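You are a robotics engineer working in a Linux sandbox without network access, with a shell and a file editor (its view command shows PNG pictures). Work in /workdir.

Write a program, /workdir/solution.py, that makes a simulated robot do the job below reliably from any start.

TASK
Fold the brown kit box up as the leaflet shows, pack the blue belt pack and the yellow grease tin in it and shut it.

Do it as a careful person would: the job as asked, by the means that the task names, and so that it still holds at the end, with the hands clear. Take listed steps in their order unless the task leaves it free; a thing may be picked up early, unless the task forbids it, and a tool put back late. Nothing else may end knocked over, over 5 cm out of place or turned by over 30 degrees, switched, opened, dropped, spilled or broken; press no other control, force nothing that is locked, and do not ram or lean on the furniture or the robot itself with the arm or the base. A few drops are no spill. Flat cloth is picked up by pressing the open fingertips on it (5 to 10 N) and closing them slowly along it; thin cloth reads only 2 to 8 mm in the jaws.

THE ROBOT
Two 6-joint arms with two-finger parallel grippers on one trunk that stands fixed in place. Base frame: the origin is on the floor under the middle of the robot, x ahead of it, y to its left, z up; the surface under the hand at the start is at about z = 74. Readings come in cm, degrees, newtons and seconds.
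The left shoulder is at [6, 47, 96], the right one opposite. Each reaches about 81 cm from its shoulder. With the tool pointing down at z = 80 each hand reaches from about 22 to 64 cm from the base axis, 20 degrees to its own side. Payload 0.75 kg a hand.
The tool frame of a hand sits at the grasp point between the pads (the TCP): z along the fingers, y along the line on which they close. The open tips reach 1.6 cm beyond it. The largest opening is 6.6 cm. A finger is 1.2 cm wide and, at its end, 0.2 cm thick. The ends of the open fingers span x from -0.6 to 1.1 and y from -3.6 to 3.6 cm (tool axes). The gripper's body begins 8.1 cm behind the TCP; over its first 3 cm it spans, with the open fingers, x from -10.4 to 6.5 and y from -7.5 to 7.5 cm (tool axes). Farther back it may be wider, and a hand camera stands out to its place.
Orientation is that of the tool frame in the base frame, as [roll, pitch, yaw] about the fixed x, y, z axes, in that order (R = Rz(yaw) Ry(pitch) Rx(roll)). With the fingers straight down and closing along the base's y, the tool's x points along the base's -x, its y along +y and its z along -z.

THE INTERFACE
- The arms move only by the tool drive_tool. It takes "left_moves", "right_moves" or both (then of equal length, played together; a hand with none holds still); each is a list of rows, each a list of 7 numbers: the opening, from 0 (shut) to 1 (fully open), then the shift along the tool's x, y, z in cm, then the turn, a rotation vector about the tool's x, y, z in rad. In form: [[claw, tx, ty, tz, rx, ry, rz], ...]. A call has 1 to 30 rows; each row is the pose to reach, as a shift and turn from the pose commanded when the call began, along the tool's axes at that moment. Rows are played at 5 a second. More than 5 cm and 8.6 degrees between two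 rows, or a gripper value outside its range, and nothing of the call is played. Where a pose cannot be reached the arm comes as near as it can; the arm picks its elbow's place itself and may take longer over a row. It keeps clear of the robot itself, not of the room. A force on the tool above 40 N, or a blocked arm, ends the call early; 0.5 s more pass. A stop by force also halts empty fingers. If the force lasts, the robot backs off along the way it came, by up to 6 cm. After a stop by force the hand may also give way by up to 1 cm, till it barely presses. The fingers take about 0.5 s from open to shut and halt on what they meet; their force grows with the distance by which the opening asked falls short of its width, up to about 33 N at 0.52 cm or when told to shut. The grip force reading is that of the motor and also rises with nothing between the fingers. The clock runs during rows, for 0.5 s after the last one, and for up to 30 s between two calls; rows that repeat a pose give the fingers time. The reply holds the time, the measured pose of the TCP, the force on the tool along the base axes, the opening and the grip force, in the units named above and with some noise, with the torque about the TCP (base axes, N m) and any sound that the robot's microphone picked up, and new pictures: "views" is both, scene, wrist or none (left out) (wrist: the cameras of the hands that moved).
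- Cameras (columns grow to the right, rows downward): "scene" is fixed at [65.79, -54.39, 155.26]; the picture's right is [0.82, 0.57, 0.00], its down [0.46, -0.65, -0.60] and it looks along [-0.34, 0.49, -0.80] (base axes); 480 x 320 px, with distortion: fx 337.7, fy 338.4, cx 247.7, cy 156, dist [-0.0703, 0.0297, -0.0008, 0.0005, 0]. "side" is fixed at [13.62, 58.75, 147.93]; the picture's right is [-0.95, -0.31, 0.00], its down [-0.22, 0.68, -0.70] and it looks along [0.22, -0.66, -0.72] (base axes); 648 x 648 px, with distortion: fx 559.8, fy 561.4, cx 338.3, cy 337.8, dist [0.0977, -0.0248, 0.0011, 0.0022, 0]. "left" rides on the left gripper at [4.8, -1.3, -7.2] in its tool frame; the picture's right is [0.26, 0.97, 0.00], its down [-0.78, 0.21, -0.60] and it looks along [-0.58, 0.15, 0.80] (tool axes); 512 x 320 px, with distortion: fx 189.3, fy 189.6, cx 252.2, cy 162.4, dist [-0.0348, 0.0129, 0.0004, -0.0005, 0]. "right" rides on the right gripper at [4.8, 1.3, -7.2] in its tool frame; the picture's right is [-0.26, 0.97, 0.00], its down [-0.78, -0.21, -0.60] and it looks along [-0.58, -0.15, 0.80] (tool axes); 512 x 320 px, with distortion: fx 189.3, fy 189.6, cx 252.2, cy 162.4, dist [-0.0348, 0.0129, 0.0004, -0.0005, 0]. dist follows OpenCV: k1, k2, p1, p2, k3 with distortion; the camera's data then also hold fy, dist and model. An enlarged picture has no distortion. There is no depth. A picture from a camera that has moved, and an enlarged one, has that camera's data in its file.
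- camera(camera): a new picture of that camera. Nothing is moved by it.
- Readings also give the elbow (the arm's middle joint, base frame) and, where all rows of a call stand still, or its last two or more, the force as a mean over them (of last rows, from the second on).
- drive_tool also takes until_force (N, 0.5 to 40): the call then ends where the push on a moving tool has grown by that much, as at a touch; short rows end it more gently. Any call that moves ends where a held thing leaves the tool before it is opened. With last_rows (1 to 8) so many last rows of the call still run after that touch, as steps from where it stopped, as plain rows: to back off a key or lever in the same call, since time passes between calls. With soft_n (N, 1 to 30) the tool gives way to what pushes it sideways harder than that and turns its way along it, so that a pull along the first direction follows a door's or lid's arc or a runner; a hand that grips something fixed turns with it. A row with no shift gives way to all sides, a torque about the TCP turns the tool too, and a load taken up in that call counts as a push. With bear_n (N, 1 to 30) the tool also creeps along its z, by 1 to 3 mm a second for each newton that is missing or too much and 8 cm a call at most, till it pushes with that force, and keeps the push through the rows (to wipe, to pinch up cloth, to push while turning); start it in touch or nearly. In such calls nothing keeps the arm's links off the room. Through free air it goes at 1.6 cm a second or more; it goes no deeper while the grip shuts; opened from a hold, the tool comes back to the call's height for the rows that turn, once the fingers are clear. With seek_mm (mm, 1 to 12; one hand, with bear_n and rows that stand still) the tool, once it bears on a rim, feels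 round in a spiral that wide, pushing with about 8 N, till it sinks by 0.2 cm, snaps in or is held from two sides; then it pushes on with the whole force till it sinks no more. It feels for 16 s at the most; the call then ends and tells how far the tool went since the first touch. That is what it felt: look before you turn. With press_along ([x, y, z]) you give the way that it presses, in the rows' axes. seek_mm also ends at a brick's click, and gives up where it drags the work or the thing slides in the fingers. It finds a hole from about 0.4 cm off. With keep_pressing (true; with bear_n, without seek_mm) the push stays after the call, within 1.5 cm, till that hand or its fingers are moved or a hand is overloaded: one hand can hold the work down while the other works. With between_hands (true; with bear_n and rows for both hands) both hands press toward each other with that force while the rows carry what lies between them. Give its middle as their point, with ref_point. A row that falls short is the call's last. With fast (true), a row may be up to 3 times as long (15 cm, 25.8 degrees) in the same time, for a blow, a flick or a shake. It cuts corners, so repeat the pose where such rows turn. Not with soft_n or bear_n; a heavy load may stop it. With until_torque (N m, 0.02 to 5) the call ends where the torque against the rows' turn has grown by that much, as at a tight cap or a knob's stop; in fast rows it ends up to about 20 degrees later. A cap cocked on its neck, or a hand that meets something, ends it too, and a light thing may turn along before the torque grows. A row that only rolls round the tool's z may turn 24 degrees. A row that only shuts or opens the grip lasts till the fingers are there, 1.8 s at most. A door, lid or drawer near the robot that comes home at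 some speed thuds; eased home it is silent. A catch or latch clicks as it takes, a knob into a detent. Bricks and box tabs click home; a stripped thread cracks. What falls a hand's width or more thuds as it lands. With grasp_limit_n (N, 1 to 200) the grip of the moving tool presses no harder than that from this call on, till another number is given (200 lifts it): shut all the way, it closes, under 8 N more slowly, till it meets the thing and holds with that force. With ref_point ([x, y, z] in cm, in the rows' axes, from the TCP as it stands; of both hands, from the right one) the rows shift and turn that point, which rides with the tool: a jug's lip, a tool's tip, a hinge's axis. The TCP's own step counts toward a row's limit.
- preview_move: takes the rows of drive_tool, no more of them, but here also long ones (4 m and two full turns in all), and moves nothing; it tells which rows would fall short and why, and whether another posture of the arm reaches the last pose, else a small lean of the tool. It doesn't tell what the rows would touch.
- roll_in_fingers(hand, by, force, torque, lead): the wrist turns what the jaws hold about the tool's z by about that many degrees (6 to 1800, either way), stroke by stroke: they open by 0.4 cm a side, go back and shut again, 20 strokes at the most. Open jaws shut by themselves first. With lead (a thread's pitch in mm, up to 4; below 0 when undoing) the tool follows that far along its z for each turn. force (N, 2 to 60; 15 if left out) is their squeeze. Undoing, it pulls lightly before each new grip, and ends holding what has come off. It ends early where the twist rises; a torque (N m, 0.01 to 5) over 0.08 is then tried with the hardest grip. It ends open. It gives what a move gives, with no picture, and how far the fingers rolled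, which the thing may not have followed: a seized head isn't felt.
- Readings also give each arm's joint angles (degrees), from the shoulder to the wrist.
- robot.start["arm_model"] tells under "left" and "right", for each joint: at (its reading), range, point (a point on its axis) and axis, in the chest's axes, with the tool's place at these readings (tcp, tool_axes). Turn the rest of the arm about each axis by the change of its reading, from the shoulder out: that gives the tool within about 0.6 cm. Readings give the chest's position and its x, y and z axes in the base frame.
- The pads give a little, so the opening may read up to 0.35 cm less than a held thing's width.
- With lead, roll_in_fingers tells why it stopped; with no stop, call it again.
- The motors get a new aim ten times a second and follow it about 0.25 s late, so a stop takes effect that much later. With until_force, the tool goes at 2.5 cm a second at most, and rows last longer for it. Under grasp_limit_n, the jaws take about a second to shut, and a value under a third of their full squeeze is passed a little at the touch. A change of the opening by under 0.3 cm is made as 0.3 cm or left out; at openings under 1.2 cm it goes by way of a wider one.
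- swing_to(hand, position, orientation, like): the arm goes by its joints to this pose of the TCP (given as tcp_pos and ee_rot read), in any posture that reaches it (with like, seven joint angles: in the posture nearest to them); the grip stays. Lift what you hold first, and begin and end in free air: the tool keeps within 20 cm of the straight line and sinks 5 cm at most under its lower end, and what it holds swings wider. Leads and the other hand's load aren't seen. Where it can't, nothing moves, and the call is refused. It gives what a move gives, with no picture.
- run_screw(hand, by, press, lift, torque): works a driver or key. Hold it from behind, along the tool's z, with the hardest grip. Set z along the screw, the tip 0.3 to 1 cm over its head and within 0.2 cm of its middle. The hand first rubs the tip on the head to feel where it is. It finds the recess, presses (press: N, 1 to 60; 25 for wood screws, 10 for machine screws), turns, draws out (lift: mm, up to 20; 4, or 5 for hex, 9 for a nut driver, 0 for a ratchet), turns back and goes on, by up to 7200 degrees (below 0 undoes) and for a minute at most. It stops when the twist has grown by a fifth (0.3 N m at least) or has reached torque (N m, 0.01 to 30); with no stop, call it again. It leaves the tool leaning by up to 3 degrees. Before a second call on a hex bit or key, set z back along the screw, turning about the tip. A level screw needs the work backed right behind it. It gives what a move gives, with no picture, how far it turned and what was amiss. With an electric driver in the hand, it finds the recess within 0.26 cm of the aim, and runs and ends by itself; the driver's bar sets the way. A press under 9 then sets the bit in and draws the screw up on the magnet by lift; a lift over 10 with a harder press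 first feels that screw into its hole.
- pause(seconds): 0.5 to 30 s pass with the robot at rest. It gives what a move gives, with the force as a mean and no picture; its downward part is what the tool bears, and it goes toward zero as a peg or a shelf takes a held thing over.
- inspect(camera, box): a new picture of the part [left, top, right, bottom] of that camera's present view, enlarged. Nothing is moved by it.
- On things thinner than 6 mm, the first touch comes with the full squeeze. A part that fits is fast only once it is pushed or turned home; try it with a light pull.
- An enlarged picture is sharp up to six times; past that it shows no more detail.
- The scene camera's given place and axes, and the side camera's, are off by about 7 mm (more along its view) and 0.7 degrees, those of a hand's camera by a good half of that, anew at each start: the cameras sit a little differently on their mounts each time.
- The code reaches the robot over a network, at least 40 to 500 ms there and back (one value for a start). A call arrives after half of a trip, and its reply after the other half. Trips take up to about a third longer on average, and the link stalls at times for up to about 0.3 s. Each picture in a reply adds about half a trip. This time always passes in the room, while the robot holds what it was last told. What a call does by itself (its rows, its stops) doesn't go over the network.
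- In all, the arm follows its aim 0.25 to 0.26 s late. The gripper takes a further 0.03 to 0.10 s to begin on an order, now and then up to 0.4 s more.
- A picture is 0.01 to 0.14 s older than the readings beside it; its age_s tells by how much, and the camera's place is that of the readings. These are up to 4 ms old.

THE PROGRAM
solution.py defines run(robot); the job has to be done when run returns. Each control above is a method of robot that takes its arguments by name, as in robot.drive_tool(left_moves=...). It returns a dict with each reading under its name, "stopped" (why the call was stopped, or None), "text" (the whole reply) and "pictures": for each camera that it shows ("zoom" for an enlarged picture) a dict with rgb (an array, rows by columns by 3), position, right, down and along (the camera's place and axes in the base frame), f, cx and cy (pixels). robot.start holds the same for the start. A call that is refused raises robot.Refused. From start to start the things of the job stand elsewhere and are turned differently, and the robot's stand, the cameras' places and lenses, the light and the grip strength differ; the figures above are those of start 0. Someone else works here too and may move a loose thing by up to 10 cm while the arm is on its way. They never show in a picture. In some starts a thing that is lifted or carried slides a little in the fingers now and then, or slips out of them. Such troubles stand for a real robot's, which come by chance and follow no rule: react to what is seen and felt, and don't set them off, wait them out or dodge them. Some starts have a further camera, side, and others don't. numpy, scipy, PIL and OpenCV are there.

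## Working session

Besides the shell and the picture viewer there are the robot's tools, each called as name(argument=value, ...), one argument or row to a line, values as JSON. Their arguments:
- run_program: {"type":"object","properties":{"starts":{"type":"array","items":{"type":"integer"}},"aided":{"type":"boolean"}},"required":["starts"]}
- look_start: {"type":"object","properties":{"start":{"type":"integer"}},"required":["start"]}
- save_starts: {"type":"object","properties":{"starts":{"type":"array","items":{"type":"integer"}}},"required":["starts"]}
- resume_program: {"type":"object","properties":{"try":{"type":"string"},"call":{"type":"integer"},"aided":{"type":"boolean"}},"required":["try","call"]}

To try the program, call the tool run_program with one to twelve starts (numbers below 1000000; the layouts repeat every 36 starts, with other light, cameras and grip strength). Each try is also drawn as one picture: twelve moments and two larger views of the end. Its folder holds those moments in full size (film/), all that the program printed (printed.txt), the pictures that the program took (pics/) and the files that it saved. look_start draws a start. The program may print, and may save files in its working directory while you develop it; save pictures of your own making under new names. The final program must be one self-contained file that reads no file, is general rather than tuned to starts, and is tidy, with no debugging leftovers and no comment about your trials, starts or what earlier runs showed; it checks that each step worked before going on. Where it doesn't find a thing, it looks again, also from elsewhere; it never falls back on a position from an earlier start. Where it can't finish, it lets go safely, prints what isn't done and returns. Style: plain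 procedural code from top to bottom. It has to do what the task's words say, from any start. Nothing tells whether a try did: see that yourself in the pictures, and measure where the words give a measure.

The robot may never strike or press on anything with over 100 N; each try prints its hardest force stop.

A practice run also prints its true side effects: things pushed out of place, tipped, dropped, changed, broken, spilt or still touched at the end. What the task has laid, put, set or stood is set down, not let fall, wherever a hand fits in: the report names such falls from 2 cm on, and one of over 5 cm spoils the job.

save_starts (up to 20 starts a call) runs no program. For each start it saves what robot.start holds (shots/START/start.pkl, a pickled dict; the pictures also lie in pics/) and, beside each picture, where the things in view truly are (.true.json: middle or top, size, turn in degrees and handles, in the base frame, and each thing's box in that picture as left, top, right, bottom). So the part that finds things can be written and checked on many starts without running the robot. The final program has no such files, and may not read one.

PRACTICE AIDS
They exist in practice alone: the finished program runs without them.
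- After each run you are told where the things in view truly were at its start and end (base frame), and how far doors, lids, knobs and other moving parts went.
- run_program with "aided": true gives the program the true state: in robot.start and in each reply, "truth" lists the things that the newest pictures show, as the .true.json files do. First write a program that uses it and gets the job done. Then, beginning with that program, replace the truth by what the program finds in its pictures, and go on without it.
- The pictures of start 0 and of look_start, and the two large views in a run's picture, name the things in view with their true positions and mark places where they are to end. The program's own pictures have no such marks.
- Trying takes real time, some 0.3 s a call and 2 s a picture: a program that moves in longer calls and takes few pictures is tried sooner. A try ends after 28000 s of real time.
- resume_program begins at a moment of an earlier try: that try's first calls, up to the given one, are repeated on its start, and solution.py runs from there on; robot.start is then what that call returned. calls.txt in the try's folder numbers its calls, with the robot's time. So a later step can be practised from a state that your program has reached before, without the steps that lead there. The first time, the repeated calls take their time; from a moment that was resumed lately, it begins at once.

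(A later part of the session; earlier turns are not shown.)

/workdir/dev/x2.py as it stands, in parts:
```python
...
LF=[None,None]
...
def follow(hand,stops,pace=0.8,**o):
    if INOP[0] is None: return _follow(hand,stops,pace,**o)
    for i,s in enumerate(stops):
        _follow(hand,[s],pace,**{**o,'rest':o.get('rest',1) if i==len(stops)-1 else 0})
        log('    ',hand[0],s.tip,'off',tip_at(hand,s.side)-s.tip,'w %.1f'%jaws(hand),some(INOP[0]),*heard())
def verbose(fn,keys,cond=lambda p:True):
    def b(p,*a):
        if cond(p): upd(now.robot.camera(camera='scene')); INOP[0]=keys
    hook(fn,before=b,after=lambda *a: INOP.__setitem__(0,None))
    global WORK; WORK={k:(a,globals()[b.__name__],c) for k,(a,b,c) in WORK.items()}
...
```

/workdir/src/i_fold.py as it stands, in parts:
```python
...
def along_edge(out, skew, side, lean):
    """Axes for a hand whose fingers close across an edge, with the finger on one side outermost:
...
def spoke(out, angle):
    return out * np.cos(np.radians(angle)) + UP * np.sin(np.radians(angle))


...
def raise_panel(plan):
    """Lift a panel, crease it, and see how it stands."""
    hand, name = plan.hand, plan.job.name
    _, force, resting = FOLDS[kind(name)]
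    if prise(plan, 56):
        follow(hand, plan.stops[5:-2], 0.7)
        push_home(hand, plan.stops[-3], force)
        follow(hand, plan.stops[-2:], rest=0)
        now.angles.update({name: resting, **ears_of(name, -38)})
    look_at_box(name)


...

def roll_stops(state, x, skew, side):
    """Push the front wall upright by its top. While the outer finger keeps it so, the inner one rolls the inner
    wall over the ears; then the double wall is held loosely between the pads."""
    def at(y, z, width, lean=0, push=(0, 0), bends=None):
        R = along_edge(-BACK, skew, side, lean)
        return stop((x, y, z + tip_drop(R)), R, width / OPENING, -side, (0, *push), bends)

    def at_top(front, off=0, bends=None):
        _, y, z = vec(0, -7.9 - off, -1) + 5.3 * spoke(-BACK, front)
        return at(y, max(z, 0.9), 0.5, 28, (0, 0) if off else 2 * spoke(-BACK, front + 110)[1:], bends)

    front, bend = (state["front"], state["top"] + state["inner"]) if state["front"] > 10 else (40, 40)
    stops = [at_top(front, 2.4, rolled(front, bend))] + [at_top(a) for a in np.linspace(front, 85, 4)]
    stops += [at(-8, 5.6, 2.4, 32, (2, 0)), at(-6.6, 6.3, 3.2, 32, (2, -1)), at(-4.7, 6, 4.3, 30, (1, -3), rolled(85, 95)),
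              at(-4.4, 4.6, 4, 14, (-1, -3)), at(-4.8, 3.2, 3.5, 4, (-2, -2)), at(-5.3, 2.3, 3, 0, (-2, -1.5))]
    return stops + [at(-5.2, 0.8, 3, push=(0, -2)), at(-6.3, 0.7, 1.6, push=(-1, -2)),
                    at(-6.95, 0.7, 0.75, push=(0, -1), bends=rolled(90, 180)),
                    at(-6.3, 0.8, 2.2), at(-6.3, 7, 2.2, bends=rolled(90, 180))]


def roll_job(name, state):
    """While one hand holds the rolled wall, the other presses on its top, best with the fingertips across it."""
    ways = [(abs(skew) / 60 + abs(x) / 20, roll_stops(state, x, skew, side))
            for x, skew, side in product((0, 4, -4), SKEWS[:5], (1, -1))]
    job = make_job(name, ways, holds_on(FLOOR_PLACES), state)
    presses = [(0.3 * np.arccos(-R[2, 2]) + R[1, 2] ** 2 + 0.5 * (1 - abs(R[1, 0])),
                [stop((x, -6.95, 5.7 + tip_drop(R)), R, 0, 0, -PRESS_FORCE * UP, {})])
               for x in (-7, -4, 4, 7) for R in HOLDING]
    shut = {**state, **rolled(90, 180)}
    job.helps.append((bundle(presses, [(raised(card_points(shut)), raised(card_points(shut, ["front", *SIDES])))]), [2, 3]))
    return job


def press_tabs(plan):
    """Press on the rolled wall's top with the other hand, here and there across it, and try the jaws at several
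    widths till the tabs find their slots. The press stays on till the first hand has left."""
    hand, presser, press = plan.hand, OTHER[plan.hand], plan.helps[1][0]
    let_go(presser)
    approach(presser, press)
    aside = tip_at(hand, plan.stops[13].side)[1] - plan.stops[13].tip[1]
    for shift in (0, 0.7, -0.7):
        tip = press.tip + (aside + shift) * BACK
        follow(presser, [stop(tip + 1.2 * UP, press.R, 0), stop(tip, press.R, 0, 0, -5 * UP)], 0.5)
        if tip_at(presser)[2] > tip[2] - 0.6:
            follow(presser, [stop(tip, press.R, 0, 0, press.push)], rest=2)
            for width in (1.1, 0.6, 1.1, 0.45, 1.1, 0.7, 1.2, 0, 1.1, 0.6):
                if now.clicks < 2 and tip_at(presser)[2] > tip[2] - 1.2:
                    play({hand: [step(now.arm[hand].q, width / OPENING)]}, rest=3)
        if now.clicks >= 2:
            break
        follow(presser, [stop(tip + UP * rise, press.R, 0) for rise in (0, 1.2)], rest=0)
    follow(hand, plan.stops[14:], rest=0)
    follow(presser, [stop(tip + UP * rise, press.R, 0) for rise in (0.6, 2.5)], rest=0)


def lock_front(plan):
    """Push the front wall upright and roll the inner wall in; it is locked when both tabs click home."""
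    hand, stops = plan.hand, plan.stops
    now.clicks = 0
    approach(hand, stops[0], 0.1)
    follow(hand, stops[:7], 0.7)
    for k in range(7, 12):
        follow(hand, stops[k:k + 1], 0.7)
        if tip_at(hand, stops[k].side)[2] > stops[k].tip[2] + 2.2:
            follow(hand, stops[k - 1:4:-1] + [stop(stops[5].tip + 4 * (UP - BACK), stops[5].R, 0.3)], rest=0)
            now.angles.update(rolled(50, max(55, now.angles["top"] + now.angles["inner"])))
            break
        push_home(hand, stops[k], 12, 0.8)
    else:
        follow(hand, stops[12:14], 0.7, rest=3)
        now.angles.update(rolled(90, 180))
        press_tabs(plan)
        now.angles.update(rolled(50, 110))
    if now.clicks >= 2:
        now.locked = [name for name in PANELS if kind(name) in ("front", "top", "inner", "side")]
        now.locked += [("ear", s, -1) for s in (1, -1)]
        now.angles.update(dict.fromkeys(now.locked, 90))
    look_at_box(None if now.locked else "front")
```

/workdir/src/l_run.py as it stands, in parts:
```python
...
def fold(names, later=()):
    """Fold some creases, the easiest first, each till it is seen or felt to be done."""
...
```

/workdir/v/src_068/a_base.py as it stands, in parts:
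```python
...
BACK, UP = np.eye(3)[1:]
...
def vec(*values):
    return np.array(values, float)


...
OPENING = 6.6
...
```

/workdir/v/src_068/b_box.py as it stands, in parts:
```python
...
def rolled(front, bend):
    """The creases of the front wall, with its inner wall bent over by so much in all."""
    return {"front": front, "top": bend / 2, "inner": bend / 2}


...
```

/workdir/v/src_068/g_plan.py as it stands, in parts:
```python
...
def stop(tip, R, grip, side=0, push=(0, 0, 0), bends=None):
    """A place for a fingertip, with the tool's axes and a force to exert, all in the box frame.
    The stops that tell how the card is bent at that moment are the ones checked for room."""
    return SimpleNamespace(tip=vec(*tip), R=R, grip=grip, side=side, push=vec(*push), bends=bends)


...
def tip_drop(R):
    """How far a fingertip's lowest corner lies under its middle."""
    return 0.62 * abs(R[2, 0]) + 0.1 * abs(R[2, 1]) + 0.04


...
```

```bash
cd /workdir; cat src/g_plan.py; cat dev/y4.py dev/strict.py; cat mk.sh lg.sh tx.sh sn.sh rs.py; cat dev/x2.py
```

```text
# ---------------------------------------------------------------- finding room for both hands

HOLD_FORCE = 18
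HOLDING = attitudes((0, 15, 30, 43), 8)
FLOOR_PLACES = grid((-6, -3, 0, 3, 6), (-5.5, -2, 2, 5.5))
LID_PLACES = grid((-6, -3, 0, 3, 6), (16.5, 19.5, 22.5, 25))
FRONT_PLACES = grid((-6, 0, 6), (-10.3,))


def stop(tip, R, grip, side=0, push=(0, 0, 0), bends=None):
    """A place for a fingertip, with the tool's axes and a force to exert, all in the box frame.
    The stops that tell how the card is bent at that moment are the ones checked for room."""
    return SimpleNamespace(tip=vec(*tip), R=R, grip=grip, side=side, push=vec(*push), bends=bends)


def in_world(s, pose=None):
    R, t = box_axes(pose)
    tcp = s.tip - s.R @ (TIP + vec(0, s.side * s.grip * OPENING / 2, 0))
    return t + R @ tcp, R @ s.R, s.grip, R @ s.push


def tip_drop(R):
    """How far a fingertip's lowest corner lies under its middle."""
    return 0.62 * abs(R[2, 0]) + 0.1 * abs(R[2, 1]) + 0.04


def bundle(ways, cards):
    """Ways (cost, stops) as arrays, with what it costs each hand to pass the card at each checked stop."""
    keys = [[s for s in stops if s.bends is not None] for _, stops in ways]
    tip, R, grip, side, push = (np.array([[getattr(s, field) for s in stops] for stops in keys])
                                for field in ("tip", "R", "grip", "side", "push"))
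    tcp = tip - R @ TIP - R[..., 1] * (side * grip * OPENING / 2)[..., None]
    costs = {}
    for hand in HANDS:
        centres = hand_balls(hand, tcp, R, grip)
        gaps = [card_gap(centres[:, k], *trees) for k, trees in enumerate(cards)]
        costs[hand] = vec(*(cost for cost, _ in ways)) + tightness(np.min(gaps, 0), 2)
    return SimpleNamespace(stops=[stops for _, stops in ways], costs=costs, tip=tip, tcp=tcp, R=R, grip=grip, push=push)


def holds_on(places, force=HOLD_FORCE):
    """Ways in which shut fingers may press on the card; staying where a hand presses already is the cheapest."""
    ways = [(0.5 * np.arccos(-R[2, 2]), [stop((x, y, CARD + tip_drop(R)), R, 0, 0, -force * UP, {})])
            for x, y in places for R in HOLDING]
    held = [now.arm[hand].hold for hand in HANDS if now.arm[hand].hold]
    return ways + [(-0.5, [s]) for s in held if length(places - s.tip[:2]).min() < 1]


def make_job(name, ways, holds, state):
    """A piece of work for one hand while the other holds the card, with the creases as in state.
    Each help by that other hand comes with the checked stops of the work during which it is given."""
    bends = [s.bends for s in ways[0][1] if s.bends is not None]
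    points = [card_points({**state, **bent}) for bent in bends]
    cards = [(raised(all_of_it), raised(card_points({**state, **bent}, bent))) for all_of_it, bent in zip(points, bends)]
    around = [(raised(np.vstack(points)),)] * sum(s.bends is not None for s in holds[0][1])
    work = bundle(ways, cards)
    for plan in now.failed:  # a way that has been tried in vain, and those much like it, are less welcome
        if plan.job.name == name:
            work.costs[plan.hand] += 0.5 * np.exp(-4 * np.abs(work.R - work.R[plan.index]).max((1, 2, 3)))
    return SimpleNamespace(name=name, work=work, helps=[(bundle(holds, around), slice(None))], card=np.vstack(points)[::3])


def table_gap(points):
    return points @ now.edge.axes[:, 0] - now.edge.distance


def postures(hand, ways, pose, index=slice(None)):
    R, t = box_axes(pose)
    return inverse(hand, ways.tcp[index] @ R.T + t, R @ ways.R[index])


def rate(hand, ways, pose, things, limit=np.inf):
    """The ways that a hand can take with the box at a pose, cheapest first: index, cost and the balls swept."""
    R, t = box_axes(pose)
    index = np.flatnonzero(ways.costs[hand] < limit)
    q = postures(hand, ways, pose, index)
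    cost = ways.costs[hand][index] + joint_cost(q).max(1)
    keep = (cost < limit) & (np.abs(np.diff(q, axis=1)).max((1, 2), initial=0) < 1.5)
    index, q, cost = index[keep], q[keep], cost[keep]
    swept, tips = balls(hand, q, ways.grip[index]), ways.tip[index] @ R.T + t
    cost += tightness(room_gap(swept, things).min(1), 2)
    cost += np.where(tips[..., 2] < TABLE + 1, tightness(table_gap(tips) + 1, 3), 0).max(1)
    k = np.argmax(length(ways.push[0]))  # the robot keeps clear of itself where its arms are told to be
    told = balls(hand, q[:, k] + joint_torques(hand, q[:, k], ways.push[index, k] @ R.T) / STIFFNESS, ways.grip[index, k])
    cost += tightness((plate_gap(told) - RADII).min(-1) - 0.3, 0.5)
    order = np.argsort(cost)[:np.sum(cost < limit)]
    return index[order], cost[order], np.concatenate([swept, told[:, None]], 1)[order]


def card_room(points, pose):
    """The cost of having card at these points of the box frame, for the leaflet and the plate."""
    R, t = box_axes(pose)
    points = points @ R.T + t
    under_plate = np.hypot(np.maximum(points[:, 0] - PLATE[0], 0), np.maximum(PLATE[1] - 2.5 - points[:, 2], 0))
    return 0.5 * tightness(min(leaflet_gap(points).min() + 0.5, under_plate.min() - 1), 2.5)


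def choose(job, pose, things, limit=np.inf):
    """The best hand and way for a job, and the best ways for the other hand to help."""
    best = SimpleNamespace(job=job, cost=limit, hand=None)
    base = card_room(job.card, pose)
    for hand in HANDS if base < limit else ():
        works = rate(hand, job.work, pose, things, best.cost - base)
        if len(works[0]) == 0:
            continue
        rated = [rate(OTHER[hand], ways, pose, things, best.cost - base - works[1][0]) for ways, _ in job.helps]
        for i, cost, swept in list(zip(*works))[:12]:
            total, helps = base + cost, []
            for (ways, during), (index, costs, held) in zip(job.helps, rated):
                twist = np.cross(job.work.tip[i] - ways.tip[index[:400], :1], job.work.push[i])[:, during, 2]
                costs = costs[:400] + np.abs(twist).max(1, initial=0) / 50
                near = np.flatnonzero(total + costs < best.cost)
                if len(near) == 0:
                    break
                costs = costs[near] + tightness(arm_gap(held[near], swept[during]).min(1) - 1.5, 3)
                total, helps = total + costs.min(), helps + [ways.stops[index[near[costs.argmin()]]]]
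            if total < best.cost and len(helps) == len(rated):
                best = SimpleNamespace(job=job, cost=total, hand=hand, index=i, stops=job.work.stops[i], swept=swept,
                                       helps=helps)
    return best


def approach(hand, s, above=1.5):
    p, R, grip, _ = in_world(s)
    q = inverse(hand, p + UP * above, R)
    if np.isnan(q).any():
        raise Trouble("the %s hand can't reach" % hand)
    travel(hand, q, grip)


def follow(hand, stops, pace=0.8, **options):
    play({hand: line(hand, [in_world(s) for s in stops], pace)}, **options)


def bearing(hand, push=(0, 0, 0)):
    """Rows for the holding hand to bear down, and to push sideways as well."""
    arm = now.arm[hand]
    return line(hand, [(*forward(hand, arm.q), arm.grip, way(*(arm.hold.push + push)))])


def touch_down(hand, s):
    """Set the fingers lightly on a place; tell whether they came to rest at its height."""
    approach(hand, s)
    follow(hand, [stop(s.tip, s.R, 0, 0, -2 * UP)], 0.6)
    now.arm[hand].hold = s
    return abs(tip_at(hand)[2] - s.tip[2]) < 0.55


def take_hold(plan):
    """Have the other hand hold the card for a plan; tell whether it does so where it should."""
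    holder, s = OTHER[plan.hand], plan.helps[0][0]
    if now.arm[holder].hold is s and length(tip_at(holder) - s.tip) < 1:
        follow(holder, [s], rest=0)
        return True
    let_go(holder)
    retire(plan.hand)
    landed = touch_down(holder, s)
    if landed:
        play({holder: bearing(holder)})
    else:
        retire(holder)
    before = world(*s.tip)
    look_at_box()
    return landed and now.arm[holder].hold is s and length(world(*s.tip) - before) < 1
def exp():
    verbose('lock_front','FW WT IW')
    fold(['front'],['front'])
STRICT[0]=True
#!/bin/bash
cd /workdir; cat src/[a-y]_*.py dev/devlib.py "$@" > solution.py; python3 -m py_compile solution.py
#!/bin/bash
# lg.sh [grep -v pattern] [width]: logs of the last run
cd /workdir; n=$(ls runs | tail -1 | cut -c1-3); for d in runs/${n}_*; do echo "== $d"; grep -v "${1:-^$}" $d/log.txt | cut -c1-${2:-200}; done
#!/bin/bash
# tx.sh run t0 t1 [keys]: per-call angles and forces
python3 - "$@" <<'P'
import sys,re
run,a,b=sys.argv[1],float(sys.argv[2]),float(sys.argv[3]); keys=(sys.argv[4] if len(sys.argv)>4 else 'BW LID FL LW RW').split()
for l in open(f'/workdir/runs/{run}/texts.txt'):
    t=float(l.split()[0])
    if a<=t<=b and 'swing_to' not in l:
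        n=re.search(r"'left': (\d+), 'right': (\d+)",l).groups(); F=re.findall(r'\], \[([^\]]*)\]\)',l)
        st=re.findall(r'stopped in row \d+ \(\w+ hand\)|heard: \w+ \w+|out of reach',l)
        print('%.0f'%t,'/'.join(n),*[w for w in l.split() if w.split('=')[0] in keys and '=' in w],'|',*['(%s)'%','.join('%.0f'%float(x) for x in f.split(',')) for f in F],*st)
P
#!/bin/bash
# sn.sh run:time ... : montage of the snapshots
python3 - "$@" <<'P'
import sys,cv2,glob,numpy as np
cols=[]
for a in sys.argv[1:]:
    r,t=a.split(':'); ims=[cv2.imread(f) for f in sorted(glob.glob('/workdir/runs/%s/snap_%04d*_s*.png'%(r,int(t))))]
    ims=[cv2.resize(i,(420,420)) for i in ims]; ims+=[0*ims[0]]*(2-len(ims)); cols.append(np.vstack(ims[:2]))
cv2.imwrite('/workdir/v/a.png',np.hstack(cols))
P
#!/usr/bin/env python3
# rs.py run time extra.py : builds solution.py that restores the checkpoint and calls exp()
import sys,glob,base64,pickle,subprocess,re
run,t=sys.argv[1],float(sys.argv[2])
T=lambda f:float(re.findall(r'([\d.]+)\.pkl',f)[0])
f=min(glob.glob(f'runs/{run}/ck_*.pkl'),key=lambda f:abs(T(f)-t))
L=[l.split() for l in open(f'runs/{run}/calls.txt') if l[:1].isdigit()]
m=re.findall(r'ck_(\d+)_',f)
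n=int(m[0]) if m else max(int(l[0]) for l in L if float(l[1])<T(f)+.5)
st=pickle.load(open(f,'rb'))
for a in st['arm'].values(): a.camera.cam={**a.camera.cam,'rgb':a.camera.cam['rgb'][...,:0]}; a.camera.cam.pop('truth',None)
open('v/resume.py','w').write('''
def run(robot):
    restore(robot,%r,%d)
    try: exp()
    except Enough: pass
    except Exception: log(traceback.format_exc())
    finally: log('END',angs(),things_true()); dump()
'''%(base64.b64encode(pickle.dumps(st)),n))
subprocess.run(['./mk.sh','dev/x2.py','v/resume.py']+sys.argv[3:])
print('call',n,[l for l in L if int(l[0])==n],f)

import traceback
sh=lambda n:n if isinstance(n,str) or n is None else n[0][0]+''.join('+-'[k<0] for k in n[1:])
def things_true(): upd(); return [(TR[n]['centre'],TR[n]['yaw'],TR[n].get('tilt')) for n in ('blue belt pack','yellow grease tin') if n in TR]
def both():
    upd(); o=[]
    for n,k in SH.items():
        t,m=TR.get(n,{}).get('now',0),now.angles[KEY[n]]
        if (abs(t-LASTA.get(k,(0,0))[0])>2.5 or abs(m-LASTA.get(k,(0,0))[1])>4): o.append('%s=%.0f/%.0f'%(k,t,m)); LASTA[k]=(t,m)
    return ' '.join(o)
LASTA={}
def boxerr():
    b=tbox()
    if not b: return ''
    e=deg(now.box)-vec(*b[0],b[1]); e[2]=(e[2]+180)%360-180
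    return '(%.0f,%.0f,%.0f) e(%.1f,%.1f,%.1f)'%(*deg(now.box),*e)
STRICT=[False]; FAILS=[]
class Enough(Exception): pass
def _act(r,plan):
    n=plan.job.name; ok=n not in still_open(['front'] if n=='top' else [n])
    log('DONE' if ok else 'FAILED',sh(n),both(),boxerr())
    if not ok:
        snap(); FAILS.append(n)
        if STRICT[0] or len(FAILS)>4: raise Enough()
for _n in ('raise_panel','turn_ear','lift_front','lock_front','shut_lid'): hook(_n,after=_act)
WORK={k:(a,globals()[b.__name__],c) for k,(a,b,c) in WORK.items()}
def _hold(plan):
    s=plan.stops[0]; log('PLAN',sh(plan.job.name),plan.hand[0],'%.1f'%plan.cost,v1(s.tip[:2]),v1(s.R[:2,2]),s.side,'hold',v1(plan.helps[0][0].tip[:2]),v1(plan.helps[0][0].R[:2,2]))
hook('take_hold',before=_hold,after=lambda r,p: r or log('HOLD FAILED'))
v1=lambda v:'('+','.join(('%.1f'%x).replace('.0','').replace('-0,','0,') for x in v)+')'
LF=[None,None]
hook('fit_outline',after=lambda r,*a: LF.__setitem__(0,r))
hook('guess_shape',after=lambda r,sht,n,e: LF.__setitem__(1,[*r[0].values(),r[1]]))
def _rb(r,shot,names,m):
    if not r: log('  read_box failed',shot.n,shot.hand,sh(names),'share %.2f'%LF[0].share,LF[0].count,names and np.array(LF[1]))
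hook('read_box',after=_rb)
hook('slide_box',before=lambda g: log('SLIDE to',v1(deg(g))))
hook('drag',after=lambda r,h,g: log('  drag',boxerr()))
hook('prise_once',after=lambda r,*a: log('  prise %.0f'%r))
hook('hoist_lid',after=lambda r,*a: log('  lift',angs(),'|',mine()))
hook('carry',after=lambda r,t,*a: log('CARRY',t.name,r,deg(t.pose),things_true()))
hook('look_at_thing',after=lambda r,t: log('  seen',t.name,deg(t.pose),deg(pose_in_box(t.pose))))
hook('survey',after=lambda r: log('leaflet',now.leaflet.foot,'edge',now.edge.axes[:,0],'%.1f'%now.edge.distance,[deg(t.pose) for t in now.things]))
_print=print
def print(*a,**k):
    if 'file' in k: return _print(*a,**k)
    _print(*a); log('PRINT',*a)
    if a[0].startswith('Trying'):
        FAILS.append(0)
        if STRICT[0] or len(FAILS)>4: raise Enough()
_run=run
def run(robot):
    try: _run(robot)
    except Enough: pass
    except Exception: log(traceback.format_exc()); raise
    finally: log('END',angs(),things_true()); dump()
import copy,base64
def _ck(*a):
    st={k:v for k,v in vars(now).items() if k not in ('robot','reading','failed')}
    pickle.dump(st,open('ck_%d_%.0f.pkl'%(CALLS[0],now.reading['time']),'wb'))
CALLS=[0]
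hook('look_at_box',after=_ck); hook('survey',after=_ck); hook('look_at_thing',after=_ck)
def snap(tag=''):
    for c in ('scene','side'):
        cam=now.robot.start['pictures'].get(c) if 'pictures' in now.robot.start else None
        cam=cam or SNAPCAM.get(c)
        if not cam: continue
        eye,axes=given_pose(cam); u=project(cam,(world(0,SNAPY[0],5)-eye)@axes); r=cam['f']*19/length(world(0,0,0)-eye)
        H,W=(320,480) if c=='scene' else (648,648)
        b=[int(max(0,u[0]-r)),int(max(0,u[1]-r)),int(min(W,u[0]+r)),int(min(H,u[1]+r))]
        cv2.imwrite('snap_%04.0f%s_%s.png'%(now.reading['time'],tag,c),now.robot.inspect(camera=c,box=b)['pictures']['zoom']['rgb'][...,::-1])
SNAPCAM={}; SNAPY=[4]
_play=play
def play(*a,**k):
    try: return _play(*a,**k)
    except Trouble: snap(); raise
VERBOSE=set(); INOP=[None]
_follow=follow
def some(keys): return ' '.join(w for w in angs().split() if w.split('=')[0] in keys.split())
def heard(): return re.findall('heard:.*',now.reading['text'])
def follow(hand,stops,pace=0.8,**o):
    if INOP[0] is None: return _follow(hand,stops,pace,**o)
    for i,s in enumerate(stops):
        _follow(hand,[s],pace,**{**o,'rest':o.get('rest',1) if i==len(stops)-1 else 0})
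        log('    ',hand[0],s.tip,'off',tip_at(hand,s.side)-s.tip,'w %.1f'%jaws(hand),some(INOP[0]),*heard())
def verbose(fn,keys,cond=lambda p:True):
    def b(p,*a):
        if cond(p): upd(now.robot.camera(camera='scene')); INOP[0]=keys
    hook(fn,before=b,after=lambda *a: INOP.__setitem__(0,None))
    global WORK; WORK={k:(a,globals()[b.__name__],c) for k,(a,b,c) in WORK.items()}
def restore(robot,blob,n):
    CALLS[0]=n
    for c in ('scene','side'):
        try: SNAPCAM[c]=robot.camera(camera=c)['pictures'][c]; CALLS[0]+=1
        except robot.Refused: pass
    vars(now).update(pickle.loads(base64.b64decode(blob))); now.robot=Spy(robot); now.reading=robot.start; now.failed=[]; now.shut=False
    for a in now.arm.values(): a.load=0
class Spy:
    def __init__(s,r): s.r=r; s.Refused=r.Refused; s.start=r.start
    def __getattr__(s,n):
        def f(*a,**k):
            r=getattr(s.r,n)(*a,**k); CALLS[0]+=1
            if n not in('camera','inspect'):
                with open('texts.txt','a') as o: _print('%.1f'%r['time'],n,{h:len(k.get(h+'_moves',[])) for h in HANDS},' | '.join(l for l in r['text'].split('\n') if not re.match(r'(time|left_|right_|chest|truth|left joints|right joints)',l)),(upd(r),angs0())[1],*[(r[h+'_joint angles'],r[h+'_force']) for h in HANDS],file=o)
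            return r
        return f
_run2=run
def run(robot): _run2(Spy(robot))

def angs0(): return ' '.join(f"{s}={TR[n]['now']:.0f}" for n,s in SH.items() if n in TR and abs(TR[n]['now'])>0.9)
```

```bash
cd /workdir; grep -v '^ *[0-9]* *\(prise [5-9]\|drag\|leaflet\|SLIDE\|seen\)' runs/068_start25/log.txt | cut -c1-170 | head -60; ./tx.sh 068_start25 525 600 "FW WT IW EFL EFR LFE RFE LS RS"; head -3 runs/068_start25/texts.txt | cut -c1-300; grep -n "^SH" dev/devlib.py
```

```text
  108 PLAN s+ l 2.4 (15.3,3) (-0.1,-0.6) 1 hold (-6,2) (0.6,0.2)
  160 DONE s+ RS=90/91 RF=-36/-36 RB=-34/-35 (39,1,7) e(0.4,0.7,0.8)
  205 PLAN s- r 2.3 (-15.3,0) (0.1,0.2) 1 hold (3,5.5) (-0.4,-0.3)
  252 DONE s- LS=95/96 LF=-44/-43 LB=-44/-43 (40,4,24) e(0.4,0.6,0.9)
  252 PLAN e-- r 0.3 (-11.7,-10.8) (-0,-0) 0 hold (3,5.5) (-0.4,-0.3)
  291 DONE e-- LS=86/89 LF=92/90 (40,4,24) e(0.4,0.6,0.9)
  291 PLAN e++ l 1.3 (11.3,11.1) (-0,-0) 0 hold (0,-2) (0.3,0.4)
  339 DONE e++ RS=85/88 RB=91/90 (41,5,24) e(0.5,0.5,0.9)
  339 PLAN e-+ l 1.4 (-11.8,10.7) (-0,-0) 0 hold (3,-5.5) (0.3,0.4)
  386 DONE e-+ RF=-36/-43 LB=91/90 (41,5,24) e(0.4,0.5,0.2)
  449 PLAN e+- r 1.2 (11.4,-11) (-0,-0) 0 hold (0,5.5) (0.1,-0.7)
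  496 DONE e+- RF=91/90 (33,4,-21) e(0.3,0.5,0.5)
  496 PLAN top r -0.2 (0,-19.7) (-0.2,0.1) -1 hold (0,5.5) (0.1,-0.7)
  528 DONE top FW=31/28 WT=5/30 IW=57/34 (33,3,-22) e(0.4,0.4,0.3)
  528 PLAN front r 2.2 (0,-14.9) (-0.4,0.4) 1 hold (0,5.5) (0.1,-0.7)
  544 PRINT Trying again, since a hand was stopped in row 2 (right hand): the force on the tool passed its limit at 42 N (the readings are from after the stop); the comma
  550 PLAN top r 0.4 (0,-19.7) (-0.2,0.1) 1 hold (0,5.5) (0.1,-0.7)
  583 DONE top LS=90/92 RS=91/96 FW=35/30 IW=57/29 (34,6,-21) e(0.5,0.7,1.0)
  642 PLAN front r 1.8 (0,-15.3) (-0.2,0.4) 1 hold (0,5.5) (0.1,-0.5)
  708   read_box failed 43 left front share 0.96 135 [48.   40.   40.   -0.23]
  714 DONE front LS=84/92 FW=26/24 WT=6/40 IW=81/47 (36,-0,-15) e(0.2,0.4,-0.1)
  714 PLAN top r 2.5 (0,-19.7) (0,0.1) -1 hold (0,5.5) (0,-0.3)
  750 DONE top LS=84/84 RS=89/91 FW=40/39 WT=6/21 IW=43/23 (36,-0,-15) e(0.5,0.7,-0.1)
  784 PLAN front r 2.4 (0,-14.9) (-0.2,0.4) 1 hold (0,5.5) (0.1,-0.7)
  856 FAILED front LS=91/84 LF=89/90 FW=52/45 WT=33/55 IW=68/55 (42,0,-14) e(0.6,1.1,0.3)
  960 PLAN front r 2.3 (0,-10.7) (0.2,0.4) -1 hold (0,5.5) (-0.1,-0.7)
 1032 DONE front LS=91/90 FW=90/90 WT=83/90 IW=96/90 (33,12,8) e(0.3,0.6,0.4)
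 1104 PLAN w+ l 1.2 (14.1,23) (-0.1,0) 1 hold (-6,22.5) (0.3,0.6)
 1147 DONE w+ RW=93/92 (48,-7,47) e(0.5,0.7,1.0)
 1147 PLAN flap l 1.7 (0,32.5) (-0.6,-0.1) 1 hold (-6,22.5) (0.3,0.6)
 1175 DONE flap FL=68/69 (48,-8,45) e(0.5,0.7,1.1)
 1213 PLAN w- r 3.2 (-14.1,21) (0.2,0.6) 1 hold (3,22.5) (-0.4,-0.3)
 1257 DONE w- LW=93/100 (51,-7,38) e(0.5,0.9,-0.7)
 1347 CARRY belt pack True [42.04  3.75 93.21] [([41.7, 3.4, 75.3], -87.0, 0), ([42.7, -32.7, 75.0], 32.0, 0)]
 1377 CARRY grease tin True [49.23  4.15 93.21] [([41.7, 3.4, 75.3], -87.0, 0), ([48.6, 3.9, 75.3], 2.0, 0)]
 1380 PLAN lid l 1.1 (0,29.2) (-0,-0.3) 1 hold (0,-7.4) (0,0.6)
 1418   lift LS=91 RS=91 LF=90 RF=90 LB=89 RB=89 FW=90 WT=83 IW=96 BW=20 LW=93 RW=88 FL=68 | LS=90 RS=90 LF=90 RF=90 LB=90 RB=93 FW=90 WT=90 IW=90 BW=20 LW=90 RW=87 FL=68
 1463 FAILED lid BW=53/51 LID=57/58 LW=92/90 RW=89/87 FL=-6/68 (46,5,2) e(0.3,0.5,0.4)
 1463 PLAN lid l 1.6 (0,29.2) (-0,-0.3) 1 hold (0,-7.4) (0,0.6)
 1485 PRINT Trying again, since a hand was stopped in row 23 (left hand): the force on the tool passed its limit at 40 N (the readings are from after the stop); the comma
 1492 PLAN lid l 2.1 (0,29.2) (-0.2,-0.3) 1 hold (0,-7.4) (0.2,0.5)
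 1506 HOLD FAILED
 1506 PLAN lid l 2.5 (0,29.2) (-0,-0.3) 1 hold (0,-7.4) (0,0.6)
 1525 PRINT Trying again, since a hand was stopped in row 11 (left hand): the force on the tool passed its limit at 40 N (the readings are from after the stop); the comma
 1525 END LS=91 RS=89 LF=91 RF=91 LB=90 RB=91 FW=90 WT=82 IW=97 BW=33 LID=77 LW=92 RW=87 FL=-81 [([51.2, 2.1, 75.3], -120.0, 0), ([57.2, -1.6, 75.3], -31.0, 0)]
526 0/25 LS=86 RS=85 FW=31 WT=5 IW=57 | (-2,3,20) (0,1,-4)
528 0/8 LS=86 RS=85 FW=31 WT=5 IW=57 | (-2,3,21) (4,5,-2)
530 1/0 LS=86 RS=85 FW=31 WT=5 IW=57 | (-5,6,20) (4,5,-1)
532 0/5 LS=86 RS=85 FW=31 WT=5 IW=57 | (-5,6,21) (0,0,3)
537 0/21 LS=90 RS=91 FW=32 WT=14 IW=113 | (-4,7,20) (-11,-22,23)
538 0/5 LS=90 RS=91 FW=31 WT=14 IW=114 | (-4,7,21) (-10,-18,20)
539 0/2 LS=90 RS=91 FW=31 WT=14 IW=114 | (-4,7,21) (-10,-19,22)
540 0/2 LS=90 RS=91 FW=31 WT=14 IW=114 | (-4,8,21) (-10,-23,24)
541 0/2 LS=90 RS=91 FW=31 WT=14 IW=114 | (-5,6,21) (-8,-22,26)
542 0/2 LS=90 RS=92 FW=31 WT=14 IW=114 | (-5,7,21) (-10,-25,28)
543 0/5 LS=90 RS=92 FW=30 WT=11 IW=113 | (-2,2,4) (1,1,2) stopped in row 2 (right hand)
550 0/21 LS=90 RS=91 FW=22 WT=5 IW=66 | (-1,1,1) (1,3,-2)
552 3/0 LS=90 RS=91 FW=22 WT=5 IW=66 | (4,-3,-5) (0,3,-2)
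556 0/14 LS=90 RS=91 FW=22 WT=5 IW=66 | (4,-2,-4) (4,2,0)
557 5/0 LS=90 RS=91 FW=22 WT=5 IW=66 | (-4,2,3) (3,2,1)
559 4/0 LS=90 RS=91 FW=22 WT=5 IW=66 | (-5,4,4) (4,2,2)
560 5/0 LS=90 RS=91 FW=23 WT=5 IW=66 | (-3,4,19) (2,2,2)
564 0/17 LS=90 RS=91 FW=23 WT=5 IW=66 | (-3,3,20) (-3,-8,-1)
569 0/18 LS=90 RS=91 WT=8 IW=103 | (-2,3,19) (-1,-1,6)
575 0/29 LS=90 RS=91 FW=7 WT=6 IW=83 | (-2,2,20) (4,5,0)
581 0/25 LS=90 RS=91 FW=36 WT=3 IW=57 | (-2,2,18) (1,0,-3)
583 0/6 LS=90 RS=91 FW=35 WT=3 IW=57 | (-2,2,19) (3,4,-1)
589 7/0 LS=90 RS=91 FW=35 WT=3 IW=57 | (3,-3,-4) (3,3,-2)
593 13/0 LS=90 RS=91 FW=35 WT=3 IW=57 | (4,-2,1) (2,1,-2)
597 0/21 LS=90 RS=91 FW=35 WT=3 IW=57 | (3,-2,0) (4,3,1)
600 10/0 LS=90 RS=91 FW=35 WT=3 IW=57 | (-6,2,2) (3,2,0)
0.8 swing_to {'left': 0, 'right': 0}   ([55.7, 34.9, 0.0, 51.3, 0.0, 95.1, 55.3], [3.1, -4.2, 0.7]) ([22.0, 3.8, 0.0, 89.4, 0.0, 87.9, 21.7], [-0.5, -0.6, -0.7])
1.6 swing_to {'left': 0, 'right': 0}   ([55.7, 34.9, 0.0, 51.3, 0.0, 95.1, 55.3], [2.6, -4.2, 0.5]) ([22.0, 3.8, 0.0, 89.4, 0.0, 87.7, 21.7], [0.8, 1.1, -0.9])
4.3 drive_tool {'left': 11, 'right': 0}   ([24.8, -17.9, 0.0, 106.4, 0.1, 91.1, 24.9], [3.1, -2.5, 2.5]) ([22.0, 3.8, 0.0, 89.4, 0.0, 87.6, 21.7], [0.9, -0.2, 0.1])
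8:SH={'left side':'LS','right side':'RS','left front ear':'LF','right front ear':'RF','left back ear':'LB','right back ear':'RB','front wall':'FW','wall top':'WT','inner wall':'IW','back wall':'BW','lid':'LID','left lid wing':'LW','right lid wing':'RW','lid flap':'FL'}
27:SHOTS=[]
```

```bash
cd /workdir; cut -c1-170 runs/074_start25/log.txt | head -50
```

```text
  528 PLAN front r 2.2 (0,-15) (-0.4,0.4) 1 hold (0,5.5) (0.1,-0.7)
  533      r [  0.   -14.97   1.81] off [0.08 0.06 0.14] w 0.6 FW=31 WT=5 IW=57
  534      r [  0.   -12.57   1.81] off [ 0.08 -0.64  0.13] w 0.4 FW=30 WT=5 IW=59
  535      r [  0.   -11.51   3.19] off [0.08 0.23 0.75] w 0.6 FW=56 WT=5 IW=57
  536      r [  0.   -10.05   4.15] off [0.06 0.19 0.44] w 0.6 FW=72 WT=5 IW=57
  538      r [ 0.   -8.36  4.59] off [0.07 0.05 0.04] w 0.6 FW=87 WT=5 IW=57
  539      r [ 0.   -8.    5.91] off [-0.04 -0.08 -0.24] w 2.4 FW=89 WT=5 IW=57
  540      r [ 0.   -6.6   6.61] off [-0.01 -0.84 -0.64] w 3.1 FW=94 WT=5 IW=57
  541      r [ 0.   -4.7   6.31] off [ 0.08 -1.19 -1.08] w 4.1 FW=112 WT=5 IW=57
  545      r [ 0.   -4.4   4.91] off [ 0.14 -0.42 -0.13] w 4.2 FW=124 WT=5 IW=57
  546      r [ 0.  -4.8  3.5] off [0.15 0.34 1.03] w 3.6 FW=129 WT=5 IW=57
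  551      r [ 0.   -5.3   2.59] off [0.12 1.09 1.66] w 2.9 FW=134 WT=5 IW=57
  556      r [ 0.   -5.2   1.09] off [0.14 1.42 2.65] w 2.9 FW=141 WT=4 IW=52
  557      r [ 0.   -5.3   2.59] off [ 0.08 -0.02  0.5 ] w 2.9 FW=135 WT=4 IW=52
  558      r [ 0.  -4.8  3.5] off [ 0.06 -0.64 -0.44] w 3.4 FW=133 WT=4 IW=52
  559      r [ 0.   -4.4   4.91] off [-0.08 -0.48 -0.58] w 3.8 FW=128 WT=4 IW=52
  561      r [ 0.   -4.7   6.31] off [-0.   -0.19 -0.38] w 4.1 FW=116 WT=4 IW=52
  562      r [ 0.   -6.6   6.61] off [-0.02  0.19  0.08] w 3.2 FW=107 WT=4 IW=52
  563      r [ 0.   -8.    5.91] off [-0.12  0.22  0.25] w 2.4 FW=102 WT=4 IW=52
  565      r [  0.   -12.     9.91] off [-0.11 -0.    0.  ] w 2.1 FW=97 WT=4 IW=52
  569   read_box failed 0 right front share 0.32 59 [48.   30.   30.   24.86]
  575   read_box failed 1 right front share 0.25 42 [90.   45.   45.   61.48]
  590   read_box failed 2 right front share 0.54 97 [84.   35.   35.   50.05]
  596   read_box failed 3 left front share 0.59 180 [84.   35.   35.    7.48]
  604   read_box failed 4 left front share 0.69 236 [90.   30.   30.   44.74]
  617 FAILED front LS=16/27 RS=17/80 LF=50/90 RF=50/90 LB=90/89 RB=90/91 FW=96/84 WT=4/41 IW=52/26 (34,4,-22) e(0.4,1.1,0.2)
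  617 END LS=16 RS=17 LF=50 RF=50 LB=90 RB=90 FW=96 WT=4 IW=52 [([40.2, -23.3, 75.0], -13.0, 0), ([42.7, -32.7, 75.0], 32.0, 0)]
```

```bash
cd /workdir; python3 - <<'P'
import re
s=open('src/i_fold.py').read()
a=s.index('def roll_stops'); b=s.index('def roll_job')
s=s[:a]+'''def roll_stops(state, x, skew, side):
    """Push the front wall upright by its top, to crease it. The inner finger then bends the inner wall over the
    ears, the outer one keeps the front wall up, and in the end the double wall is loosely between the pads."""
    def at(y, z, width, lean=0, push=(0, 0), bends=None):
        R = along_edge(-BACK, skew, side, lean)
        return stop((x, y, z + tip_drop(R)), R, width / OPENING, -side, (0, *push), bends)

    def at_top(front, off=0, bends=None):
        _, y, z = vec(0, -7.9 - off, -1) + 5.3 * spoke(-BACK, front)
        return at(y, max(z, 0.9), 0.5, 28, (0, 0) if off else 2 * spoke(-BACK, front + 110)[1:], bends)

    def on_wall(front, bend, width=6, off=0, bends=None):
        normal = spoke(-BACK, front + bend + 90)
        tip = vec(0, -7.66, 0) + 5.9 * spoke(-BACK, front) + 3.4 * spoke(-BACK, front + bend) - (0.15 + off) * normal
        return at(*tip[1:], width, 28, (0, 0) if off else 1.5 * normal[1:], bends)

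    front, bend = (state["front"], state["top"] + state["inner"]) if state["front"] > 10 else (40, 40)
    stops = [at_top(front, 2.4, rolled(front, bend))] + [at_top(a) for a in (*np.linspace(front, 90, 4), 70)]
    stops += [at_top(50, 2), at(-13.2, 7, 3, 28), on_wall(52, bend, off=1.8), on_wall(52, bend)]
    stops += [on_wall(62, max(bend, bend / 2 + 50)), on_wall(72, max(bend, 100), 5.5), on_wall(78, max(bend, 102), 4.2)]
    stops += [at(-4.6, 5.5, 4.2, 26, (0, -3), rolled(85, 102)), at(-4.4, 4.5, 4, 14, (-1, -3)),
              at(-4.8, 3.2, 3.6, 4, (-2, -2)), at(-5.3, 2.3, 3.1, 0, (-2, -1.5)), at(-5.2, 0.8, 3, push=(0, -2))]
    return stops + [at(-6.3, 0.7, 1.6, push=(-1, -2)), at(-6.95, 0.7, 0.75, push=(0, -1), bends=rolled(90, 180)),
                    at(-6.3, 0.8, 2.2), at(-6.3, 7, 2.2, bends=rolled(90, 180))]


'''+s[b:]
s=s.replace('plan.stops[13].side)[1] - plan.stops[13].tip[1]','plan.stops[-3].side)[1] - plan.stops[-3].tip[1]').replace('follow(hand, plan.stops[14:], rest=0)','follow(hand, plan.stops[-2:], rest=0)')
s=s.replace('''    follow(hand, stops[:7], 0.7)
    for k in range(7, 12):''','''    follow(hand, stops[:13], 0.7)
    for k in range(13, 18):''').replace('''follow(hand, stops[k - 1:4:-1] + [stop(stops[5].tip + 4 * (UP - BACK), stops[5].R, 0.3)], rest=0)''','''follow(hand, stops[k - 1:7:-1], rest=0)''').replace('follow(hand, stops[12:14], 0.7, rest=3)','follow(hand, stops[-4:-2], 0.7, rest=3)')
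open('src/i_fold.py','w').write(s)
P
cat > dev/y4.py <<'P'
def exp():
    verbose('lock_front','FW WT IW LS RS LF RF')
    fold(['front'],['front'])
P
./rs.py 068_start25 528 dev/y4.py dev/strict.py; ./tx.sh 074_start25 536 560 "FW WT IW LF RF LS RS"
```

```text
call 211 [['211', '528.3', 's', 'camera']] runs/068_start25/ck_211_528.pkl
536 0/3 LS=86 RS=85 LF=91 RF=91 FW=72 WT=5 IW=57 | (-5,7,20) (-5,-7,5)
538 0/3 LS=86 RS=85 LF=91 RF=91 FW=87 WT=5 IW=57 | (-4,7,20) (-6,-7,3)
539 0/2 LS=86 RS=85 LF=92 RF=91 FW=89 WT=5 IW=57 | (-4,7,21) (4,4,-6)
540 0/3 LS=81 RS=83 LF=126 RF=142 FW=94 WT=5 IW=57 | (-4,8,23) (-8,-13,3)
541 0/4 LS=58 RS=58 LF=153 RF=153 FW=112 WT=5 IW=57 | (-5,6,21) (-7,-14,3)
542 0/2 LS=54 RS=54 LF=156 RF=156 FW=116 WT=5 IW=57 | (-4,9,24) (-8,-14,2)
543 0/2 LS=51 RS=51 LF=157 RF=157 FW=118 WT=5 IW=57 | (-5,9,24) (-5,-10,1)
545 0/6 LS=42 RS=42 LF=158 RF=157 FW=124 WT=5 IW=57 | (-3,5,21) (-7,-12,7)
546 0/4 LS=33 RS=33 LF=149 RF=149 FW=129 WT=5 IW=57 | (-4,5,19) (-6,-7,14)
547 0/2 LS=27 RS=27 LF=145 RF=145 FW=131 WT=5 IW=57 | (-4,7,20) (-2,-5,16)
549 0/2 LS=22 RS=22 LF=142 RF=142 FW=132 WT=5 IW=57 | (-3,6,20) (2,2,16)
550 0/2 LS=22 RS=22 LF=142 RF=142 FW=133 WT=5 IW=57 | (-4,6,20) (4,2,18)
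551 0/5 LS=20 RS=20 LF=142 RF=142 FW=134 WT=5 IW=57 | (-4,5,21) (1,1,14)
552 0/2 LS=19 RS=19 LF=142 RF=142 FW=134 WT=4 IW=56 | (-2,6,20) (0,1,16)
553 0/2 LS=18 RS=18 LF=142 RF=142 FW=135 WT=4 IW=55 | (-2,6,20) (6,8,18)
554 0/2 LS=17 RS=17 LF=142 RF=142 FW=135 WT=4 IW=54 | (-2,5,19) (6,9,22)
556 0/5 LS=3 RS=3 LF=133 RF=136 FW=141 WT=4 IW=52 | (-3,5,20) (-2,-3,22)
557 0/2 LS=12 RS=12 LF=92 RF=91 FW=135 WT=4 IW=52 | (-4,7,22) (3,3,-0)
558 0/1 LS=17 RS=17 LF=91 RF=91 FW=133 WT=4 IW=52 | (-3,6,20) (5,4,-2)
559 0/3 LS=17 RS=17 LF=85 RF=85 FW=128 WT=4 IW=52 | (-3,5,20) (5,5,-3)
```

resume_program(
  try="068_start25",
  call=211,
  aided=true,
)

```text
start 25: the program ran to its end; ended at 589 s after 40 calls; force stops 0; side effects: none; picture: runs/075_start25/film.png
truly, at the start (base frame, cm): brown kit box middle [39.1, 0.1, 74.1], turned 5.0 degrees; blue belt pack middle [40.2, -23.3, 75.0], turned -13.0 degrees; brown kit box inside top [39.1, 0.2, 74.3], turned 5.0 degrees; yellow grease tin middle [42.7, -32.7, 75.0], turned 32.0 degrees; brown kit box back wall middle [38.2, 10.3, 74.1], turned to -0.0 degrees (shut 90.0, open 0.0); brown kit box left side middle [27.4, -1.0, 74.1], turned to 0.0 degrees (shut 90.0, open 0.0); brown kit box left back ear middle [26.4, 9.2, 74.1], turned to 0.0 degrees (shut 90.0, open 0.0); brown kit box front wall middle [40.1, -10.2, 74.1], turned to -0.0 degrees (shut 90.0, open 0.0); brown kit box lid middle [37.3, 20.1, 74.1], turned to 0.0 degrees (shut 90.0, open 0.0); brown kit box right side middle [50.9, 1.2, 74.1], turned to 0.0 degrees (shut 90.0, open 0.0); brown kit box right back ear middle [49.9, 11.4, 74.1], turned to 0.0 degrees (shut 90.0, open 0.0); brown kit box left front ear middle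 [28.3, -11.2, 74.1], turned to -0.0 degrees (shut 90.0, open 0.0); brown kit box left lid wing middle [26.5, 19.4, 74.1], turned to 0.0 degrees (shut 90.0, open 0.0); brown kit box wall top middle [40.4, -13.2, 74.1], turned to -0.0 degrees (shut 90.0, open 0.0); brown kit box inner wall middle [40.6, -16.1, 74.1], turned to -0.0 degrees (shut 90.0, open 0.0); brown kit box right lid wing middle [47.9, 21.4, 74.1], turned to 0.0 degrees (shut 90.0, open 0.0)
truly, at the end (base frame, cm): brown kit box middle [33.2, 2.9, 74.1], turned -22.0 degrees; blue belt pack middle [40.2, -23.3, 75.0], turned -13.0 degrees; brown kit box inside top [33.2, 3.0, 74.3], turned -22.0 degrees; yellow grease tin middle [42.7, -32.7, 75.0], turned 32.0 degrees; brown kit box wall top middle [30.4, -3.9, 79.5], turned to 87.8 degrees (shut 90.0, open 0.0); brown kit box inner wall middle [30.6, -3.6, 76.9], turned to 91.4 degrees (shut 90.0, open 0.0); brown kit box front wall middle [30.3, -4.2, 76.8], turned to 89.5 degrees (shut 90.0, open 0.0); brown kit box right front ear middle [36.2, -6.3, 76.8], turned to 89.6 degrees (shut 90.0, open 0.0); brown kit box left front ear middle [24.6, -1.6, 76.8], turned to 89.6 degrees (shut 90.0, open 0.0); brown kit box right side middle [41.7, -0.6, 76.8], turned to 89.2 degrees (shut 90.0, open 0.0); brown kit box left side middle [24.7, 6.3, 76.8], turned to 89.2 degrees (shut 90.0, open 0.0); brown kit box right back ear middle [41.7, 7.3, 76.8], turned to 90.4 degrees (shut 90.0, open 0.0); brown kit box left lid wing middle [30.9, 25.9, 74.2], turned to 0.4 degrees (shut 90.0, open 0.0); brown kit box left back ear middle [30.1, 12.0, 76.8], turned to 90.0 degrees (shut 90.0, open 0.0); brown kit box back wall middle [37.1, 12.4, 74.1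], turned to -0.0 degrees (shut 90.0, open 0.0); brown kit box lid middle [40.7, 21.5, 74.1], turned to 0.0 degrees (shut 90.0, open 0.0)
truly, parts that move: brown kit box back wall turns from 90 (shut) to 0 (open) degrees: -0 at the start, -1.1 to 0.2 on the way, -0 at the end; brown kit box left side turns from 90 (shut) to 0 (open) degrees: 0 at the start, 0 to 89.2 on the way, 89.2 at the end; brown kit box left back ear turns from 90 (shut) to 0 (open) degrees: 0 at the start, 0 to 90.1 on the way, 90 at the end; brown kit box front wall turns from 90 (shut) to 0 (open) degrees: -0 at the start, -0 to 90.6 on the way, 89.5 at the end; brown kit box lid turns from 90 (shut) to 0 (open) degrees: 0 at the start, -0.2 to 0 on the way, 0 at the end; brown kit box right side turns from 90 (shut) to 0 (open) degrees: 0 at the start, 0 to 89.2 on the way, 89.2 at the end; brown kit box right back ear turns from 90 (shut) to 0 (open) degrees: 0 at the start, 0 to 90.5 on the way, 90.4 at the end; brown kit box left front ear turns from 90 (shut) to 0 (open) degrees: -0 at the start, -0 to 91.2 on the way, 89.6 at the end
```

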